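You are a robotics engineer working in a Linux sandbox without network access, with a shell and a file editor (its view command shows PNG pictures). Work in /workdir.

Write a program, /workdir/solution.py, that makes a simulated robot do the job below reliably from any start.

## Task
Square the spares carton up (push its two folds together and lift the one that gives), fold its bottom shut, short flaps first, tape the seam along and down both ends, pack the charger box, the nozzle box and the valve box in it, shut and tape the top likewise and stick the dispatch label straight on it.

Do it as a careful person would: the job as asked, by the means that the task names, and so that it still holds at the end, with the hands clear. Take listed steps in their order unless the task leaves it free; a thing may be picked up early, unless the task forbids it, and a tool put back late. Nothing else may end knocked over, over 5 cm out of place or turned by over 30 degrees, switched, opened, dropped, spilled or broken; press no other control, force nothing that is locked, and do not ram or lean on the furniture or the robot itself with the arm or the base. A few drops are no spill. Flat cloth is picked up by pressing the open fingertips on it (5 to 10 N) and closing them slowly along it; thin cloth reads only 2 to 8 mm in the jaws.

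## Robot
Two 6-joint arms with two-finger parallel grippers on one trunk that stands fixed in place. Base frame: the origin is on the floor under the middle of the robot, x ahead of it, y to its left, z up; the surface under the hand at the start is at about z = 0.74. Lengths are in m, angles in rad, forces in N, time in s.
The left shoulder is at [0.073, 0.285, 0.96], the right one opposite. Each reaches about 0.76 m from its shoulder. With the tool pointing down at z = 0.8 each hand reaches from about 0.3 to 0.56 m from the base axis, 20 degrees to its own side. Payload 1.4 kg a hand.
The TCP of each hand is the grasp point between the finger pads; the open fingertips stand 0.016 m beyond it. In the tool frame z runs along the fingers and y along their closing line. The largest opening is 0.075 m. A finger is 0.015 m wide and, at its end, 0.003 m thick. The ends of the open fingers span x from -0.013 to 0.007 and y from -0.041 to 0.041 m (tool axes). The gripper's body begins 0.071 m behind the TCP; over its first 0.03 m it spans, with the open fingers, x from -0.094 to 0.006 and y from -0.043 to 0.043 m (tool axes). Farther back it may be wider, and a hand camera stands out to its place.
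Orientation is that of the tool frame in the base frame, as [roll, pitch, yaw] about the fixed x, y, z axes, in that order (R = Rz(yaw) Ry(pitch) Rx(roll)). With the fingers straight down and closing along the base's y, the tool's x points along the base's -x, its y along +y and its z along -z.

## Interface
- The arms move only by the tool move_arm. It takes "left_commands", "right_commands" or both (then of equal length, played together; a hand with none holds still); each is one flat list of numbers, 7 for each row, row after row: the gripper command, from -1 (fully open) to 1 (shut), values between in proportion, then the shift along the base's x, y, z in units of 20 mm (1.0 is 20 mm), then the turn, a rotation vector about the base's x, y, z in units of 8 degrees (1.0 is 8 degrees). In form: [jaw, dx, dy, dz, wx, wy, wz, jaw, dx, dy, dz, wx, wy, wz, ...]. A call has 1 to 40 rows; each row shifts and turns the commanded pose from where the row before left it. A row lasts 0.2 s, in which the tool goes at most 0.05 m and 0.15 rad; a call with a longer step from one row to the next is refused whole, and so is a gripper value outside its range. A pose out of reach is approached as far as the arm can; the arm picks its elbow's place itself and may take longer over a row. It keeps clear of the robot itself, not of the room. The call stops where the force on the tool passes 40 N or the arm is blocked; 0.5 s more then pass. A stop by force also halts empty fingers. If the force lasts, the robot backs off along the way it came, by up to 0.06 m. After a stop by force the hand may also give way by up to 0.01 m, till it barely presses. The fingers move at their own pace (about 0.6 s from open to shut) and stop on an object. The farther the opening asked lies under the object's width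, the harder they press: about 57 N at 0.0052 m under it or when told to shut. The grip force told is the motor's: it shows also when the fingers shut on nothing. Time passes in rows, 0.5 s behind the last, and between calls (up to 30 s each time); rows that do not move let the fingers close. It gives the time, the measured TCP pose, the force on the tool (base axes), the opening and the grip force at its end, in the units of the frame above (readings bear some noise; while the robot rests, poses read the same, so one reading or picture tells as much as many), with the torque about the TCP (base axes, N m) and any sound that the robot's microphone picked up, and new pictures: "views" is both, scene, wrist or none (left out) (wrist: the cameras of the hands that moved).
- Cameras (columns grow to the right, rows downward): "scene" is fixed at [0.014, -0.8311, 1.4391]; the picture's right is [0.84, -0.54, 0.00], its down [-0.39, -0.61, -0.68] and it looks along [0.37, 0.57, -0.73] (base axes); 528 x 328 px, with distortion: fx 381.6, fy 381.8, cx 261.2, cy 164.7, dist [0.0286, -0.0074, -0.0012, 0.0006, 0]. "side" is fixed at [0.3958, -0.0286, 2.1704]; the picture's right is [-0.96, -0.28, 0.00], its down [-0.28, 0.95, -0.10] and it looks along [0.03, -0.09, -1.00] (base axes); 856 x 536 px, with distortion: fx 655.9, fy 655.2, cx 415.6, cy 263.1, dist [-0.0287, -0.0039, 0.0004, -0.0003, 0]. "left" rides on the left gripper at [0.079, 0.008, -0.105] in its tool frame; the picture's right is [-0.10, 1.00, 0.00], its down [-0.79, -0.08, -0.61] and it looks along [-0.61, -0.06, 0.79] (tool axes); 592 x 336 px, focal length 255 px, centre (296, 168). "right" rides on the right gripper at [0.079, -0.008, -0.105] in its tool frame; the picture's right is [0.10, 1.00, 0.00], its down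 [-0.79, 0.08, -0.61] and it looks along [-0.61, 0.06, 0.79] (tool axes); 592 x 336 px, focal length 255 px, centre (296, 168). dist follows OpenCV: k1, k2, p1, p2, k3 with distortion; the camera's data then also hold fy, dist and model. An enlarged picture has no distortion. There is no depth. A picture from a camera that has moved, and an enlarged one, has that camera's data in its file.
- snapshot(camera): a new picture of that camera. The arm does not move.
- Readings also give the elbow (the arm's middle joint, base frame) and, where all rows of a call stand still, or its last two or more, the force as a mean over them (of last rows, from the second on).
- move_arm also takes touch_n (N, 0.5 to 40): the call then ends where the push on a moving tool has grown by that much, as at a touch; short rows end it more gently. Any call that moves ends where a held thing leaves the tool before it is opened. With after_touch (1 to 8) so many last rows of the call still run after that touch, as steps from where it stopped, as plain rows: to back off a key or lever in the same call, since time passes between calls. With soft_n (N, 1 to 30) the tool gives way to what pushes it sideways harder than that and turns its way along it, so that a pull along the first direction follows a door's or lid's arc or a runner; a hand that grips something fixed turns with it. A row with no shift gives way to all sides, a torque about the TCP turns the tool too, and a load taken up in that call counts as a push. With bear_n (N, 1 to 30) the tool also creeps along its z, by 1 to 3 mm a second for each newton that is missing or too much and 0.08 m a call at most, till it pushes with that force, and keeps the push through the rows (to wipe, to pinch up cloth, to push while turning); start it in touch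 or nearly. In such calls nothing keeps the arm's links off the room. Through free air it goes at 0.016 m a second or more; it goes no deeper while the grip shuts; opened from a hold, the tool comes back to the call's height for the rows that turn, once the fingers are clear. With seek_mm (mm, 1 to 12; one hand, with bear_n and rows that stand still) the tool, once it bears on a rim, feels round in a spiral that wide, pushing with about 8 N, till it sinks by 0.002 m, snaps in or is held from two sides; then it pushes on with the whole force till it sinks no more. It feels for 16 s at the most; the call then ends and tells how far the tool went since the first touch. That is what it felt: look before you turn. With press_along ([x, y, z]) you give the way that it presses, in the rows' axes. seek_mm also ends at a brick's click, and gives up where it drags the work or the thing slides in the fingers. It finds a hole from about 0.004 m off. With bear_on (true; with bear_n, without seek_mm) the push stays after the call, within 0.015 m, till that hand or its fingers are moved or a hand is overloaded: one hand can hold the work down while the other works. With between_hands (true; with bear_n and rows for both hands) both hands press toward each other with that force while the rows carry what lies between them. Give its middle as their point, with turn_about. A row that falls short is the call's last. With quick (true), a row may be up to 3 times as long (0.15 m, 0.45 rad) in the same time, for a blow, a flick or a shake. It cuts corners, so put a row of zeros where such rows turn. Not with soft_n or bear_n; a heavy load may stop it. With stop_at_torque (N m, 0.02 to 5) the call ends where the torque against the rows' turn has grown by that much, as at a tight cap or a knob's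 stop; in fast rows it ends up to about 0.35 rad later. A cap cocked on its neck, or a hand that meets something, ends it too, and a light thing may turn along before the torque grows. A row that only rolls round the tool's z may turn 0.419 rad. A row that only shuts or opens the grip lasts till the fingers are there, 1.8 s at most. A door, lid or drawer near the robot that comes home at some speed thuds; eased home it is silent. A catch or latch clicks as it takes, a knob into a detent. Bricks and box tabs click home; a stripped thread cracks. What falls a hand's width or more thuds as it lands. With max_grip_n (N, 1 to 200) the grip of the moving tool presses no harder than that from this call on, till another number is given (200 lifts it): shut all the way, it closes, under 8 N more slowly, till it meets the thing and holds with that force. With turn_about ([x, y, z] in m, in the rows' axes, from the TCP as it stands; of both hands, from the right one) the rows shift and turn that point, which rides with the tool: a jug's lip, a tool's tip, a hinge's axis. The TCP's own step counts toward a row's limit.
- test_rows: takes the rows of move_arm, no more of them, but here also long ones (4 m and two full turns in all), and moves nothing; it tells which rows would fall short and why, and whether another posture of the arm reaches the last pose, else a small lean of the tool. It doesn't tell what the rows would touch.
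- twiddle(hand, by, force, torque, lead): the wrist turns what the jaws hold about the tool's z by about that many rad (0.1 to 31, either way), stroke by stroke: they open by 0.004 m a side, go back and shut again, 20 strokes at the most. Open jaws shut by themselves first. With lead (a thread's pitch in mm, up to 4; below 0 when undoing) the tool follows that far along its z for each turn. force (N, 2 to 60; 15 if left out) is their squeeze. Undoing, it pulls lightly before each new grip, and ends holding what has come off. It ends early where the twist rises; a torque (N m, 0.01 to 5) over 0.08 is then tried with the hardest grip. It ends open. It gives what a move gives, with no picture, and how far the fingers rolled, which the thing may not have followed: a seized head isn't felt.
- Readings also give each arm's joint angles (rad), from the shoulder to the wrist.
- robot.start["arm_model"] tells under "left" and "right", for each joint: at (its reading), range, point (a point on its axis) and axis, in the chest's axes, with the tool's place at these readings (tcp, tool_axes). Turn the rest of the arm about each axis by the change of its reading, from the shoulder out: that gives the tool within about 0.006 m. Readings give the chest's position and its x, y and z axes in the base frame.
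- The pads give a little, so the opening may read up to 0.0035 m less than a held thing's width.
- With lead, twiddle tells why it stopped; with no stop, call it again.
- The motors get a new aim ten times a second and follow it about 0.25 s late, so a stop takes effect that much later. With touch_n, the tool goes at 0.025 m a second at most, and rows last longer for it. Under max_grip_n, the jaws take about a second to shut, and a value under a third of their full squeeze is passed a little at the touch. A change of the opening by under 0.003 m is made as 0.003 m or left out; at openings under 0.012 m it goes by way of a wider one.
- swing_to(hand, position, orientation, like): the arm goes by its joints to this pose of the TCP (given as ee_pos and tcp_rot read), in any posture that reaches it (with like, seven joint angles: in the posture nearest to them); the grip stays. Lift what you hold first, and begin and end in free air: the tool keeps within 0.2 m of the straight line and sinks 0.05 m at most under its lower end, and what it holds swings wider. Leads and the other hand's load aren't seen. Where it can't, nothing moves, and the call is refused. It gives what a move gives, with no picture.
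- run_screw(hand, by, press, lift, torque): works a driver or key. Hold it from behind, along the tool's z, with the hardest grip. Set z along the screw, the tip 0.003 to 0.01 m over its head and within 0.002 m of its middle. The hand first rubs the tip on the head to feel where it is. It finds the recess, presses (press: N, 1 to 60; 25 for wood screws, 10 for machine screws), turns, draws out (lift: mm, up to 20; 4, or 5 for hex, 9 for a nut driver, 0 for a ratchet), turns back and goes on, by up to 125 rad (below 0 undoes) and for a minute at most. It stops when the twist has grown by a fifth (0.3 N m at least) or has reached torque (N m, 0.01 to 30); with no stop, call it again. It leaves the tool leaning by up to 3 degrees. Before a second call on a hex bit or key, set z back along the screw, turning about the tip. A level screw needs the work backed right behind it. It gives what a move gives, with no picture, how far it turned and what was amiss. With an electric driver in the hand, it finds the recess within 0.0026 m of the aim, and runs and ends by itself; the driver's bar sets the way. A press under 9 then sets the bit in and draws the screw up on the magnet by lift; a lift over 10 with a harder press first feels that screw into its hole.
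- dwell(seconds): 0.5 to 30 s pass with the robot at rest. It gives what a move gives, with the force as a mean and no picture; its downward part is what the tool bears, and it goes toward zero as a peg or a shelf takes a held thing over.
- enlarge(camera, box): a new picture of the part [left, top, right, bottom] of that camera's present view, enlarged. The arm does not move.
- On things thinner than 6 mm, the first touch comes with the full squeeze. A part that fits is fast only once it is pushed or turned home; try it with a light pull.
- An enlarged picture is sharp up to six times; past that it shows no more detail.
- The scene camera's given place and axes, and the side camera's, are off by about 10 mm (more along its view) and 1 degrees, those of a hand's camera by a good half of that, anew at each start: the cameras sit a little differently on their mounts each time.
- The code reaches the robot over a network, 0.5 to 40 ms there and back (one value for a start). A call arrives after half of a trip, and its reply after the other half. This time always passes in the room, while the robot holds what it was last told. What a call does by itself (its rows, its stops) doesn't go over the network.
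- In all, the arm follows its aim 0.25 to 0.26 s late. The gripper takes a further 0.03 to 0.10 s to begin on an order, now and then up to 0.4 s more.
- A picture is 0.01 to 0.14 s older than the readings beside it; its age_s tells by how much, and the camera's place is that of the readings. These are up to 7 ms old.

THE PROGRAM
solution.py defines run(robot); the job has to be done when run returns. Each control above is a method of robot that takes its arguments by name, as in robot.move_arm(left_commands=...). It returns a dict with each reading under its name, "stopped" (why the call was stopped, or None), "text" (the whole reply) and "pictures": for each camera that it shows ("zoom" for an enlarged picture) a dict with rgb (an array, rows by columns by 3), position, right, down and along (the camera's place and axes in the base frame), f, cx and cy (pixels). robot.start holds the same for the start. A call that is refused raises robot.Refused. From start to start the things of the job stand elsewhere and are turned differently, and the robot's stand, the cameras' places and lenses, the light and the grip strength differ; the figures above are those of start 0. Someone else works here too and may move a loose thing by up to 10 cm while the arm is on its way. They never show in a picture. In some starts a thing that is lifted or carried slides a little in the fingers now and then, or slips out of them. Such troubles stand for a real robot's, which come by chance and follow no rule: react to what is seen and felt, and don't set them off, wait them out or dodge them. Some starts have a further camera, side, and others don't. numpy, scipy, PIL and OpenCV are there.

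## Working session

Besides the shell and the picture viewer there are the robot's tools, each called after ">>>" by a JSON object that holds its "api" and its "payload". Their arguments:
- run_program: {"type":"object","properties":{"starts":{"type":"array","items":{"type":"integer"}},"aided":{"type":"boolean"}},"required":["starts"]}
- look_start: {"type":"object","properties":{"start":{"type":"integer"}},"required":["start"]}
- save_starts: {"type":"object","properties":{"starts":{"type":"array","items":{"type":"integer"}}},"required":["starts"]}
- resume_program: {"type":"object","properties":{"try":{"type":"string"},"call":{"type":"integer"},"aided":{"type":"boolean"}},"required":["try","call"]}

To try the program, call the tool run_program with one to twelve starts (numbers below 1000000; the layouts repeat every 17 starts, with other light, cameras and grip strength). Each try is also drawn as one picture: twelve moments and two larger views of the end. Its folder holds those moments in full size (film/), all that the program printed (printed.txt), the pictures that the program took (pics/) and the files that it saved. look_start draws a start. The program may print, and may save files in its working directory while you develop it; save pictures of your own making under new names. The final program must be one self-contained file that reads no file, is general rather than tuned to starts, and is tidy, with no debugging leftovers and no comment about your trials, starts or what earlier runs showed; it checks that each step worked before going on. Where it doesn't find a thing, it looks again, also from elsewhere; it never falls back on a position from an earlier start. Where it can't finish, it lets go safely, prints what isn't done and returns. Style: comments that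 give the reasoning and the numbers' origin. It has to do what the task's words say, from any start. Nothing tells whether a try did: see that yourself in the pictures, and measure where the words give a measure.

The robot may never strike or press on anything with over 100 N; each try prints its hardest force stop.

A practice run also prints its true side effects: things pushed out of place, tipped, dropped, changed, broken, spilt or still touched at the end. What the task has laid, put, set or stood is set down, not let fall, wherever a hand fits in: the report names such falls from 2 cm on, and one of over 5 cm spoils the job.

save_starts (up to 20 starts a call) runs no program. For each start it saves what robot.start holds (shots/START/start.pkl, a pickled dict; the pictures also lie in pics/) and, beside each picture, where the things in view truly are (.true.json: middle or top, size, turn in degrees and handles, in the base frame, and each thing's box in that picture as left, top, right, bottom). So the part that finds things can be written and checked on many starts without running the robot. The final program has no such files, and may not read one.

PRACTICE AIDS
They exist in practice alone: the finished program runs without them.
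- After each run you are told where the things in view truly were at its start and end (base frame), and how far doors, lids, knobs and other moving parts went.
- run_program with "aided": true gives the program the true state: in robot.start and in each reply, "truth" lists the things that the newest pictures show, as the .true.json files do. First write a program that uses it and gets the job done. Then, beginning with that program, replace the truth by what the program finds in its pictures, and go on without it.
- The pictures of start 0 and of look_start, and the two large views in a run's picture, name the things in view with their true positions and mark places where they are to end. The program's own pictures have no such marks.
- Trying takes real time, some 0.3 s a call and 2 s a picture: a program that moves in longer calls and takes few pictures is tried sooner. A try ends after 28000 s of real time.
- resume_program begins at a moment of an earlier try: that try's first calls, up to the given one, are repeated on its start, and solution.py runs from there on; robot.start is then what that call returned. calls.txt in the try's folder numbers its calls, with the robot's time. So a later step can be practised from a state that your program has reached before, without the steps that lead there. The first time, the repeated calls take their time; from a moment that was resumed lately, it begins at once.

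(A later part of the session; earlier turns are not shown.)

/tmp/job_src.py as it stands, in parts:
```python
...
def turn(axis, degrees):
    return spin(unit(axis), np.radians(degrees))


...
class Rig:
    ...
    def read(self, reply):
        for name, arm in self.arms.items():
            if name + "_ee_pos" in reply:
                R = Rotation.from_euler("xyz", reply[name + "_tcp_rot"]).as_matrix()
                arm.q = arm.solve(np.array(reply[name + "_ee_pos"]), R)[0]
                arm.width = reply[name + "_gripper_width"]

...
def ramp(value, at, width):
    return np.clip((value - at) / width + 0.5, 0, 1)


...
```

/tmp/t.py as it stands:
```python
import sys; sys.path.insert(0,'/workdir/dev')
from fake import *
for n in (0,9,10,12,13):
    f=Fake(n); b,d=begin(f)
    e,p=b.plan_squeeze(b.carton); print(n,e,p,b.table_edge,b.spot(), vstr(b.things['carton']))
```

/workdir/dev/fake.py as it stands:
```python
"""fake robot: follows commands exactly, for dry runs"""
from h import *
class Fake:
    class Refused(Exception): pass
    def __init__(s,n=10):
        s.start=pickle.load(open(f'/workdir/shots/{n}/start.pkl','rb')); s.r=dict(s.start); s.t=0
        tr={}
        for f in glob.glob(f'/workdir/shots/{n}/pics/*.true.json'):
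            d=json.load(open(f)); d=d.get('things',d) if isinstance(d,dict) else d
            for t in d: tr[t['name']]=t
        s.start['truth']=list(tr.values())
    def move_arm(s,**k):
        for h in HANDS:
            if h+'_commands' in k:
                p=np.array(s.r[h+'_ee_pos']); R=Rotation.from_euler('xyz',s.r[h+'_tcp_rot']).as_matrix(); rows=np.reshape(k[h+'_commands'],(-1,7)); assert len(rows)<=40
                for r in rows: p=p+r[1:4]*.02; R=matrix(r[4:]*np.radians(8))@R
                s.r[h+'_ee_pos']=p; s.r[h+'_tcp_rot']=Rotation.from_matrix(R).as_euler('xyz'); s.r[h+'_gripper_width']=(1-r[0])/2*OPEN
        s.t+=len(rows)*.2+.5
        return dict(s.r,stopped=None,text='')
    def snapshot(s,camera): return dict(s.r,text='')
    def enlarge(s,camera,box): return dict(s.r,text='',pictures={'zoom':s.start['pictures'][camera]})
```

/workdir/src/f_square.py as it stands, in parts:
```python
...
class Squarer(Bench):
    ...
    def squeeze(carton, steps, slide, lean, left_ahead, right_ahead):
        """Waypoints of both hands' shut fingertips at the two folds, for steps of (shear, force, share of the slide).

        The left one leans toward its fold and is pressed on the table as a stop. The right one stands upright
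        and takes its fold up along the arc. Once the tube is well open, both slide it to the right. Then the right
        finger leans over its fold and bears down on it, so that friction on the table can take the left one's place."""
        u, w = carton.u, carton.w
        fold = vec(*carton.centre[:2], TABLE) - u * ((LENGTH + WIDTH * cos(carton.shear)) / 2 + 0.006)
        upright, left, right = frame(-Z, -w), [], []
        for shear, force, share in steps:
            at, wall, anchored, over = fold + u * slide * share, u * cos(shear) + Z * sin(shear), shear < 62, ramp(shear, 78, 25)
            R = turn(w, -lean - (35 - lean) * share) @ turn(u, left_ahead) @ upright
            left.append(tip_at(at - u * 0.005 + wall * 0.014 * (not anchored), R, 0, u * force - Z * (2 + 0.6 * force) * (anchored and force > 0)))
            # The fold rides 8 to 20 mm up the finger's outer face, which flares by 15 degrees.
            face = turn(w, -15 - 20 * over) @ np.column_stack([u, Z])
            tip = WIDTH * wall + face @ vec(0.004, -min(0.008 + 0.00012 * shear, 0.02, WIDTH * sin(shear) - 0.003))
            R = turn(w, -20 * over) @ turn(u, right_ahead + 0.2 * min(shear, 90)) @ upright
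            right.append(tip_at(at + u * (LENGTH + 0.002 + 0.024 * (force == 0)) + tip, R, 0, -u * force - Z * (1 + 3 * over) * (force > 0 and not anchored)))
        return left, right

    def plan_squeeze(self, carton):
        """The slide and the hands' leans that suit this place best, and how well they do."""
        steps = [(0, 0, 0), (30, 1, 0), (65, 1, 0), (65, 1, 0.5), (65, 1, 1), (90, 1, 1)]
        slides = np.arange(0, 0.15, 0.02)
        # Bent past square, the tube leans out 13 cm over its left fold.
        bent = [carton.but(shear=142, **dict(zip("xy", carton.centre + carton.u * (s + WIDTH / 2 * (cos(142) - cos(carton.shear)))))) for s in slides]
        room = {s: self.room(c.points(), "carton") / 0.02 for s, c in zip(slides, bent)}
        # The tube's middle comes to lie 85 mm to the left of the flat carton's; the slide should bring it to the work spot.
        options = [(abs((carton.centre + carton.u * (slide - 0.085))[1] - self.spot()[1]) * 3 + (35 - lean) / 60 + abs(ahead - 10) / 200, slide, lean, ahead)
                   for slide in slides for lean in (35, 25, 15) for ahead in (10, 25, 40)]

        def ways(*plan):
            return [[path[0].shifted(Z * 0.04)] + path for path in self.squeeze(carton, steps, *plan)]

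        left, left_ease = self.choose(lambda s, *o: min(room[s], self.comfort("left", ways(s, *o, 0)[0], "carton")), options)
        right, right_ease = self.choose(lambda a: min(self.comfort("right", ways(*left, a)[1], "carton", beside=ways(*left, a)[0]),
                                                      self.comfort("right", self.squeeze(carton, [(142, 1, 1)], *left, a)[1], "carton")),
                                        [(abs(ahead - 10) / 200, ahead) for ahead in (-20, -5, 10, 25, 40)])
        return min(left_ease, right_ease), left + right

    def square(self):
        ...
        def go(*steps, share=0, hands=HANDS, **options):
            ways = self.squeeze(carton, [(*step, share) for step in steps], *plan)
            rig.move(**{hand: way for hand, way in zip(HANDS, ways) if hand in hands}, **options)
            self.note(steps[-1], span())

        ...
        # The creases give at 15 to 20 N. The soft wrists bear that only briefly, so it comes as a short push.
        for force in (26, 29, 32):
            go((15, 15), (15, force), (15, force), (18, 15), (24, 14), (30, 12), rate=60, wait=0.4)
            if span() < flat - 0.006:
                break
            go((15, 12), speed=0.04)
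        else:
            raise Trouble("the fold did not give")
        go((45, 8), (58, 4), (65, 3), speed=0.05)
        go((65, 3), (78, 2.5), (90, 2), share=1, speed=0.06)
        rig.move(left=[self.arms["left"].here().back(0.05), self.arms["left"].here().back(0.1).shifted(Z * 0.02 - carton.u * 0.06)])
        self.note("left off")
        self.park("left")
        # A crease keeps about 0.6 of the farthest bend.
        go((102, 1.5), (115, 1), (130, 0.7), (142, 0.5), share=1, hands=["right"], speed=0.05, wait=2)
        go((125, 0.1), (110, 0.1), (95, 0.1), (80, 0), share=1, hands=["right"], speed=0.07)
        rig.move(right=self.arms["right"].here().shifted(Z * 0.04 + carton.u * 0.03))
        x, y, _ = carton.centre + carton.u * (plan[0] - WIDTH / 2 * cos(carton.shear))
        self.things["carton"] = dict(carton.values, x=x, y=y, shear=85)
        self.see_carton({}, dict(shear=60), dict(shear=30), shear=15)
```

```bash
cd /workdir; python3 - <<'E'
s=open('src/f_square.py').read()
s=s.replace("shear < 62, ramp(shear, 78, 25)","shear < 62, ramp(shear, 100, 30)")
s=s.replace("R = turn(w, -lean - (35 - lean) * share)","R = turn(w, -lean - (45 - lean) * share)")
s=s.replace("-u * force - Z * (1 + 3 * over) * (force > 0 and not anchored)","-u * force - Z * 5 * over * (force > 0)")
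s=s.replace("(65, 1, 1), (90, 1, 1)]","(65, 1, 1), (110, 1, 1)]")
s=s.replace("""        go((45, 8), (58, 4), (65, 3), speed=0.05)
        go((65, 3), (78, 2.5), (90, 2), share=1, speed=0.06)
""","""        go((45, 8), (58, 5), (65, 4), speed=0.05)
        go((65, 4), (78, 3.5), (90, 3), (100, 2.5), (110, 2), share=1, speed=0.06)
""")
s=s.replace("go((102, 1.5), (115, 1), (130, 0.7), (142, 0.5)","go((120, 1), (130, 0.7), (142, 0.5)")
open('src/f_square.py','w').write(s)
E
python3 /tmp/t.py
```

```text
0 0.2813656225670605 [0.1, 15, 10, 10] 0.22200000000000014 (0.4, -0.2) x 0.352 y -0.353 yaw -80 shear 2 (0.00 0)
9 1 [0.1, 25, 25, 25] 0.3140000000000002 (0.4340000000000002, -0.2) x 0.501 y -0.314 yaw -90 shear 2 (0.00 0)
10 1 [0.1, 25, 25, 10] 0.25000000000000017 (0.4, -0.2) x 0.435 y -0.216 yaw -90 shear 2 (0.00 0)
12 -7.38070965532951 [0.1, 15, 10, 25] 0.25400000000000017 (0.4, -0.2) x 0.497 y -0.242 yaw -0 shear 2 (0.00 0)
13 0.9349455022717601 [0.02, 35, 10, 10] 0.25400000000000017 (0.4, -0.2) x 0.428 y -0.268 yaw -78 shear 2 (0.00 0)
```

>>> {"api": "run_program", "payload": {"starts": [10,12,13], "aided": true}}

```text
start 10: the program ran to its end; ended at 53 s after 31 calls; force stops 0; side effects: none; picture: runs/048_start10/film.png
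truly, at the start (base frame, m): spares carton middle [0.445, -0.135, 0.742], turned -90.0 degrees; charger box middle [0.581, 0.213, 0.76], turned -68.0 degrees; spares carton inside top [0.4, -0.135, 0.828], turned -90.0 degrees; nozzle box middle [0.454, 0.089, 0.756], turned -167.0 degrees; valve box middle [0.403, 0.227, 0.758], turned -20.0 degrees; dispatch label middle [0.58, 0.07, 0.815], turned -90.0 degrees; spares carton front bottom flap middle [0.351, -0.135, 0.742], turned to 0.0 degrees (shut 90.0, open 0.0); spares carton left bottom flap middle [0.355, -0.1, 0.749], turned to 0.0 degrees (shut 90.0, open 0.0); spares carton back bottom flap middle [0.351, -0.305, 0.752], turned to 0.0 degrees (shut 90.0, open 0.0); spares carton left wall middle [0.445, -0.1, 0.749], turned to 2.0 degrees (shut 90.0, open 0.0); spares carton back wall middle [0.445, -0.305, 0.752], turned to 178.0 degrees (shut 90.0, open 0.0); spares carton front top flap middle [0.539, -0.135, 0.742], turned to 0.0 degrees (shut 90.0, open 0.0); spares carton left top flap middle [0.535, -0.1, 0.749], turned to 0.0 degrees (shut 90.0, open 0.0); spares carton back top flap middle [0.539, -0.305, 0.752], turned to 0.0 degrees (shut 90.0, open 0.0); label feeder middle [0.606, 0.07, 0.777], turned -90.0 degrees; red tape gun middle [0.479, -0.576, 0.769], turned 10.0 degrees
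truly, at the end (base frame, m): spares carton middle [0.46, -0.146, 0.742], turned -94.0 degrees; charger box middle [0.581, 0.213, 0.76], turned -68.0 degrees; spares carton inside top [0.416, -0.143, 0.829], turned -94.0 degrees; nozzle box middle [0.457, 0.046, 0.756], turned 174.0 degrees; valve box middle [0.403, 0.227, 0.758], turned -20.0 degrees; dispatch label middle [0.58, 0.07, 0.815], turned -90.0 degrees; spares carton back bottom flap middle [0.355, -0.309, 0.752], turned to -0.7 degrees (shut 90.0, open 0.0); spares carton back wall middle [0.448, -0.316, 0.752], turned to 178.0 degrees (shut 90.0, open 0.0); spares carton front bottom flap middle [0.367, -0.14, 0.742], turned to 0.8 degrees (shut 90.0, open 0.0); spares carton left bottom flap middle [0.373, -0.105, 0.749], turned to -1.1 degrees (shut 90.0, open 0.0); spares carton left wall middle [0.463, -0.111, 0.749], turned to 2.0 degrees (shut 90.0, open 0.0); spares carton back top flap middle [0.542, -0.322, 0.751], turned to 0.5 degrees (shut 90.0, open 0.0); spares carton left top flap middle [0.553, -0.118, 0.749], turned to -1.0 degrees (shut 90.0, open 0.0); spares carton front top flap middle [0.554, -0.153, 0.742], turned to 0.9 degrees (shut 90.0, open 0.0); label feeder middle [0.606, 0.07, 0.777], turned -90.0 degrees; red tape gun middle [0.479, -0.576, 0.769], turned 10.0 degrees
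truly, parts that move: spares carton front bottom flap turns from 90 (shut) to 0 (open) degrees: 0 at the start, -0.1 to 0.8 on the way, 0.8 at the end; spares carton left bottom flap turns from 90 (shut) to 0 (open) degrees: 0 at the start, -1.1 to 0.1 on the way, -1.1 at the end; spares carton back bottom flap turns from 90 (shut) to 0 (open) degrees: 0 at the start, -0.7 to 0 on the way, -0.7 at the end; spares carton left wall turns from 90 (shut) to 0 (open) degrees: 2 at the start, 2 to 2 on the way, 2 at the end; spares carton back wall turns from 90 (shut) to 0 (open) degrees: 178 at the start, 178 to 178 on the way, 178 at the end; spares carton front top flap turns from 90 (shut) to 0 (open) degrees: 0 at the start, -0.7 to 0.9 on the way, 0.9 at the end; spares carton left top flap turns from 90 (shut) to 0 (open) degrees: 0 at the start, -1 to 0.9 on the way, -1 at the end; spares carton back top flap turns from 90 (shut) to 0 (open) degrees: 0 at the start, 0 to 0.5 on the way, 0.5 at the end

start 12: the program ran to its end; ended at 64 s after 32 calls; force stops 1, the hardest at 40 N; side effects: spares carton right is still touched; spares carton left is still touched; picture: runs/048_start12/film.png
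truly, at the start (base frame, m): spares carton middle [0.416, -0.243, 0.742], turned -1.0 degrees; charger box middle [0.33, 0.023, 0.76], turned -151.0 degrees; spares carton inside top [0.416, -0.288, 0.828], turned -1.0 degrees; nozzle box middle [0.572, 0.191, 0.756], turned 147.0 degrees; valve box middle [0.483, -0.001, 0.758], turned 110.0 degrees; dispatch label middle [0.589, -0.006, 0.815], turned -79.0 degrees; spares carton left wall middle [0.381, -0.243, 0.749], turned to 2.0 degrees (shut 90.0, open 0.0); spares carton left top flap middle [0.382, -0.153, 0.749], turned to 0.0 degrees (shut 90.0, open 0.0); spares carton left bottom flap middle [0.38, -0.333, 0.749], turned to 0.0 degrees (shut 90.0, open 0.0); spares carton front top flap middle [0.417, -0.149, 0.742], turned to 0.0 degrees (shut 90.0, open 0.0); spares carton front bottom flap middle [0.415, -0.337, 0.742], turned to 0.0 degrees (shut 90.0, open 0.0); spares carton back wall middle [0.586, -0.245, 0.752], turned to 178.0 degrees (shut 90.0, open 0.0); spares carton back top flap middle [0.587, -0.151, 0.752], turned to 0.0 degrees (shut 90.0, open 0.0); spares carton back bottom flap middle [0.585, -0.339, 0.752], turned to 0.0 degrees (shut 90.0, open 0.0); spares carton right top flap middle [0.622, -0.155, 0.745], turned to -0.0 degrees (shut 90.0, open 0.0); spares carton right bottom flap middle [0.62, -0.335, 0.745], turned to -0.0 degrees (shut 90.0, open 0.0)
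truly, at the end (base frame, m): spares carton middle [0.422, -0.255, 0.742], turned -63.0 degrees; charger box middle [0.426, 0.049, 0.76], turned -153.0 degrees; nozzle box middle [0.572, 0.191, 0.756], turned 147.0 degrees; valve box middle [0.486, 0.001, 0.758], turned 112.0 degrees; dispatch label middle [0.589, -0.006, 0.815], turned -79.0 degrees; spares carton left wall middle [0.386, -0.185, 0.818], turned to 59.1 degrees (shut 90.0, open 0.0); spares carton right wall middle [0.496, -0.402, 0.816], turned to 59.1 degrees (shut 90.0, open 0.0); spares carton left top flap middle [0.467, -0.144, 0.818], turned to -0.0 degrees (shut 90.0, open 0.0); spares carton right bottom flap middle [0.416, -0.443, 0.815], turned to -0.1 degrees (shut 90.0, open 0.0); spares carton left bottom flap middle [0.306, -0.226, 0.818], turned to -0.0 degrees (shut 90.0, open 0.0); spares carton back wall middle [0.461, -0.332, 0.891], turned to 120.9 degrees (shut 90.0, open 0.0); spares carton right top flap middle [0.577, -0.361, 0.815], turned to -0.1 degrees (shut 90.0, open 0.0); spares carton back bottom flap middle [0.377, -0.375, 0.891], turned to 0.4 degrees (shut 90.0, open 0.0); spares carton front top flap middle [0.505, -0.212, 0.742], turned to 0.0 degrees (shut 90.0, open 0.0); spares carton front bottom flap middle [0.338, -0.297, 0.742], turned to 0.0 degrees (shut 90.0, open 0.0); spares carton back top flap middle [0.545, -0.29, 0.891], turned to 0.4 degrees (shut 90.0, open 0.0)
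truly, parts that move: spares carton left wall turns from 90 (shut) to 0 (open) degrees: 2 at the start, 2 to 60.1 on the way, 59.1 at the end; spares carton left top flap turns from 90 (shut) to 0 (open) degrees: 0 at the start, 0 to 0 on the way, -0 at the end; spares carton left bottom flap turns from 90 (shut) to 0 (open) degrees: 0 at the start, 0 to 0 on the way, -0 at the end; spares carton front top flap turns from 90 (shut) to 0 (open) degrees: 0 at the start, 0 to 0 on the way, 0 at the end; spares carton front bottom flap turns from 90 (shut) to 0 (open) degrees: 0 at the start, 0 to 0 on the way, 0 at the end; spares carton back wall turns from 90 (shut) to 0 (open) degrees: 178 at the start, 120 to 178 on the way, 120.9 at the end; spares carton back top flap turns from 90 (shut) to 0 (open) degrees: 0 at the start, 0 to 0.4 on the way, 0.4 at the end; spares carton back bottom flap turns from 90 (shut) to 0 (open) degrees: 0 at the start, 0 to 0.4 on the way, 0.4 at the end

start 13: the program ran to its end; ended at 52 s after 31 calls; force stops 0; side effects: none; picture: runs/048_start13/film.png
truly, at the start (base frame, m): spares carton middle [0.416, -0.183, 0.742], turned -78.0 degrees; charger box middle [0.542, 0.272, 0.76], turned 33.0 degrees; spares carton inside top [0.373, -0.193, 0.828], turned -78.0 degrees; nozzle box middle [0.34, 0.076, 0.756], turned -5.0 degrees; valve box middle [0.349, 0.194, 0.758], turned 171.0 degrees; dispatch label middle [0.598, 0.122, 0.815], turned -84.0 degrees; spares carton left bottom flap middle [0.321, -0.168, 0.749], turned to 0.0 degrees (shut 90.0, open 0.0); spares carton front bottom flap middle [0.325, -0.203, 0.742], turned to 0.0 degrees (shut 90.0, open 0.0); spares carton left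 wall middle [0.409, -0.149, 0.749], turned to 2.0 degrees (shut 90.0, open 0.0); spares carton left top flap middle [0.497, -0.13, 0.749], turned to 0.0 degrees (shut 90.0, open 0.0); spares carton back bottom flap middle [0.36, -0.369, 0.752], turned to 0.0 degrees (shut 90.0, open 0.0); spares carton front top flap middle [0.508, -0.164, 0.742], turned to 0.0 degrees (shut 90.0, open 0.0); spares carton back wall middle [0.452, -0.349, 0.752], turned to 178.0 degrees (shut 90.0, open 0.0); spares carton right bottom flap middle [0.371, -0.403, 0.745], turned to -0.0 degrees (shut 90.0, open 0.0); spares carton right wall middle [0.459, -0.384, 0.745], turned to 2.0 degrees (shut 90.0, open 0.0); spares carton back top flap middle [0.543, -0.33, 0.752], turned to 0.0 degrees (shut 90.0, open 0.0)
truly, at the end (base frame, m): spares carton middle [0.417, -0.192, 0.742], turned -78.0 degrees; charger box middle [0.542, 0.272, 0.76], turned 33.0 degrees; nozzle box middle [0.34, 0.076, 0.756], turned -5.0 degrees; valve box middle [0.349, 0.194, 0.758], turned 171.0 degrees; dispatch label middle [0.598, 0.122, 0.815], turned -84.0 degrees; spares carton back bottom flap middle [0.328, -0.225, 0.915], turned to -0.0 degrees (shut 90.0, open 0.0); spares carton back wall middle [0.419, -0.205, 0.915], turned to 94.5 degrees (shut 90.0, open 0.0); spares carton right bottom flap middle [0.356, -0.337, 0.828], turned to -0.0 degrees (shut 90.0, open 0.0); spares carton right wall middle [0.444, -0.317, 0.828], turned to 85.5 degrees (shut 90.0, open 0.0); spares carton left bottom flap middle [0.304, -0.099, 0.829], turned to -0.0 degrees (shut 90.0, open 0.0); spares carton left wall middle [0.392, -0.079, 0.829], turned to 85.5 degrees (shut 90.0, open 0.0); spares carton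 front bottom flap middle [0.325, -0.212, 0.742], turned to 0.8 degrees (shut 90.0, open 0.0); spares carton back top flap middle [0.511, -0.184, 0.915], turned to -0.0 degrees (shut 90.0, open 0.0); spares carton left top flap middle [0.48, -0.06, 0.829], turned to -0.0 degrees (shut 90.0, open 0.0); spares carton right top flap middle [0.532, -0.298, 0.828], turned to -0.0 degrees (shut 90.0, open 0.0); label feeder middle [0.624, 0.125, 0.777], turned -84.0 degrees
truly, parts that move: spares carton left bottom flap turns from 90 (shut) to 0 (open) degrees: 0 at the start, 0 to 0 on the way, -0 at the end; spares carton front bottom flap turns from 90 (shut) to 0 (open) degrees: 0 at the start, 0 to 0.8 on the way, 0.8 at the end; spares carton left wall turns from 90 (shut) to 0 (open) degrees: 2 at the start, 2 to 135 on the way, 85.5 at the end; spares carton left top flap turns from 90 (shut) to 0 (open) degrees: 0 at the start, 0 to 0 on the way, -0 at the end; spares carton back bottom flap turns from 90 (shut) to 0 (open) degrees: 0 at the start, 0 to 0 on the way, -0 at the end; spares carton front top flap turns from 90 (shut) to 0 (open) degrees: 0 at the start, 0 to 0.1 on the way, 0.1 at the end; spares carton back wall turns from 90 (shut) to 0 (open) degrees: 178 at the start, 45 to 178 on the way, 94.5 at the end; spares carton right bottom flap turns from 90 (shut) to 0 (open) degrees: -0 at the start, -0 to -0 on the way, -0 at the end
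```

```bash
cd /workdir; dev/L . 9 190
```

```text
== 048_start10
[13 22s] (30, 12) 0.319 | sh 2.0 wall(0.437,-0.095,0.758) yaw -96 tilt 8 | l miss[-18 -56  21] felt[ 0 -1 -7] r miss[-37  29 -17] felt[3 8 4]
[15 25s] (65, 4) 0.326 | sh 2.0 t 1,-,-1,0 wall(0.440,-0.093,0.779) yaw -95 tilt 18 | l miss[ -3 -41  24] felt[ 2  1 -2] r miss[-28 -31  -8] felt[ 4 10  1]
[17 30s] (110, 2) 0.219 | sh 2.0 b -1.1,-,1,-1 t -1.0,-,1,0 wall(0.461,-0.147,0.742) yaw -94 tilt 0 | l miss[-4 -8  0] felt[0 1 1] r miss[-10  14 -14] felt[0 0 0]
[19 32s] left off | sh 2.0 b -1.1,-,1,-1 t -1.0,-,1,0 wall(0.460,-0.146,0.742) yaw -94 tilt 0 | r miss[-10  12 -13] felt[ 0  0 -1]
[22 40s] (142, 0.5) 0.651 | sh 2.0 b -1.1,-,1,-1 t -1.0,-,1,0 wall(0.460,-0.146,0.742) yaw -94 tilt 0 | r miss[-14   2 -16] felt[-1  0  1]
[24 44s] (80, 0) 0.806 | sh 2.0 b -1.1,-,1,-1 t -1.0,-,1,0 wall(0.460,-0.146,0.742) yaw -94 tilt 0 |
[31 53s] refit carton x 0.444 y -0.227 yaw -94 shear 3 (0.86 462) | sh 2.0 b -1.1,-,1,-1 t -1.0,-0,1,0 wall(0.460,-0.146,0.742) yaw -94 tilt 0
[31 53s] DONE square
[31 53s] cpu 2
== 048_start12
[17 34s] refit carton x 0.419 y -0.262 yaw -63 shear 2 (0.89 397) | sh 2.0 wall(0.385,-0.188,0.742) yaw -64 tilt 0
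[18 34s] plan [ 0.1 15.  10.  10. ] 1 | sh 2.0 wall(0.385,-0.188,0.742) yaw -64 tilt 0 |
[25 53s] (0, 5) 0.416 | sh 2.0 wall(0.385,-0.187,0.742) yaw -63 tilt 0 | l miss[ 6 -3 -1] felt[ 1 -3 -3] r miss[-4 -4 -5] felt[-2  5  1]
[27 55s] (15, 12) 0.411 | sh 2.0 wall(0.383,-0.187,0.749) yaw -64 tilt 3 | l miss[ 6 -6 -1] felt[ 4 -9 -7] r miss[-10  -5 -13] felt[-5 12  4]
[29 58s] (30, 12) 0.399 | sh 27 wall(0.383,-0.188,0.742) yaw -65 tilt 0 | l miss[ 6 -6 -1] felt[ 4 -9 -7] r miss[-11  -5  -5] felt[-4 12  1]
[31 62s] (65, 4) 0.364 | sh 60 wall(0.384,-0.183,0.744) yaw -63 tilt 1 | l miss[ 0  5 -8] felt[ 1 -3  3] r miss[  6 -11   1] felt[-2  5  0]
[32 64s]    [] stopped in row 10 (left hand): the force on the tool passed its limit at 40 N (the readings are from after the stop); the commanded pose is now the me
[32 64s] TROUBLE a move was stopped: stopped in row 10 (left hand): the force on the tool passed its limit at 40 N (the readings are from after the stop); the commanded pose is now the measu
[32 64s] cpu 7
== 048_start13
[13 21s] (30, 12) 0.396 | sh 28 wall(0.414,-0.179,0.742) yaw -79 tilt 0 | l miss[ 0 -3  2] felt[  2 -10  -8] r miss[-15   6  -3] felt[ 0 11 -1]
[15 24s] (65, 4) 0.357 | sh 61 wall(0.417,-0.178,0.742) yaw -77 tilt 0 | l miss[ 1  4 -9] felt[-1 -2  3] r miss[ 0 -5  2] felt[ 0  5 -1]
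[17 28s] (110, 2) 0.237 | sh 114 b -0,-0,1,-0 wall(0.420,-0.193,0.747) yaw -77 tilt 2 | l miss[ 1  1 -4] felt[ 0 -1  1] r miss[-10   3 -13] felt[-2  2  1]
[19 30s] left off | sh 112 b -0,-0,1,-0 wall(0.419,-0.192,0.742) yaw -77 tilt 1 | r miss[-10   4 -14] felt[-1  1  1]
[22 38s] (142, 0.5) 0.637 | sh 135 b -0,-0,1,-0 wall(0.418,-0.192,0.742) yaw -77 tilt 0 | r miss[ -6 -24   1] felt[ 0  4 -6]
[24 42s] (80, 0) 0.78 | sh 86 b -,-0,1,-0 wall(0.417,-0.192,0.742) yaw -78 tilt 0 |
[31 52s] refit carton x 0.412 y -0.199 yaw -78 shear 86 (0.80 336) | sh 86 b -0,-0,1,-0 wall(0.417,-0.192,0.742) yaw -78 tilt 0
[31 52s] DONE square
[31 52s] cpu 2
```

```bash
cd /workdir; head -4 runs/048_start10/log.txt | cut -c1-200; ls runs/048_start10/film; python3 -c "
import cv2,numpy as np,glob
f=sorted(glob.glob('runs/048_start10/pics/*_side.png')); print(f)
ims=[cv2.imread(x) for x in f[2:5]]
cv2.imwrite('pics/a.png',np.hstack([cv2.resize(i[60:400,280:600],None,fx=1.5,fy=1.5) for i in ims]))"
```

```text
[1 0s] plan [ 0.1 25.  25.  10. ] 1 | sh 2.0 b 0,-,0,0 t 0,-,0,0 wall(0.445,-0.135,0.742) yaw -90 tilt 0 |
[9 17s] (0, 5) 0.404 | sh 2.0 b 0,-,0,0 t 0,-,0,0 wall(0.446,-0.132,0.742) yaw -90 tilt 0 | l miss[  3 -14   9] felt[-1 -2 -5] r miss[-2  2 -2] felt[0 5 1]
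[11 19s] (15, 12) 0.386 | sh 2.0 b 0,-,0,0 t 0,-,0,0 wall(0.444,-0.123,0.748) yaw -91 tilt 3 | l miss[  2 -19   9] felt[-1 -8 -7] r miss[-10  14  -9] felt[ 0 10  3]
[13 22s] (30, 12) 0.319 | sh 2.0 b 0,-,-0,0 t 0,-,-0,0 wall(0.437,-0.095,0.758) yaw -96 tilt 8 | l miss[-18 -56  21] felt[ 0 -1 -7] r miss[-37  29 -17] felt[3 8 4]
00_0s.png
01_5s.png
02_13s.png
03_13s.png
04_19s.png
05_25s.png
06_30s.png
07_36s.png
08_44s.png
09_44s.png
10_49s.png
11_53s.png
['runs/048_start10/pics/000_side.png', 'runs/048_start10/pics/001_side.png', 'runs/048_start10/pics/011_side.png', 'runs/048_start10/pics/014_side.png', 'runs/048_start10/pics/016_side.png', 'runs/048_start10/pics/019_side.png', 'runs/048_start10/pics/021_side.png', 'runs/048_start10/pics/024_side.png', 'runs/048_start10/pics/028_side.png', 'runs/048_start10/pics/031_side.png']
```

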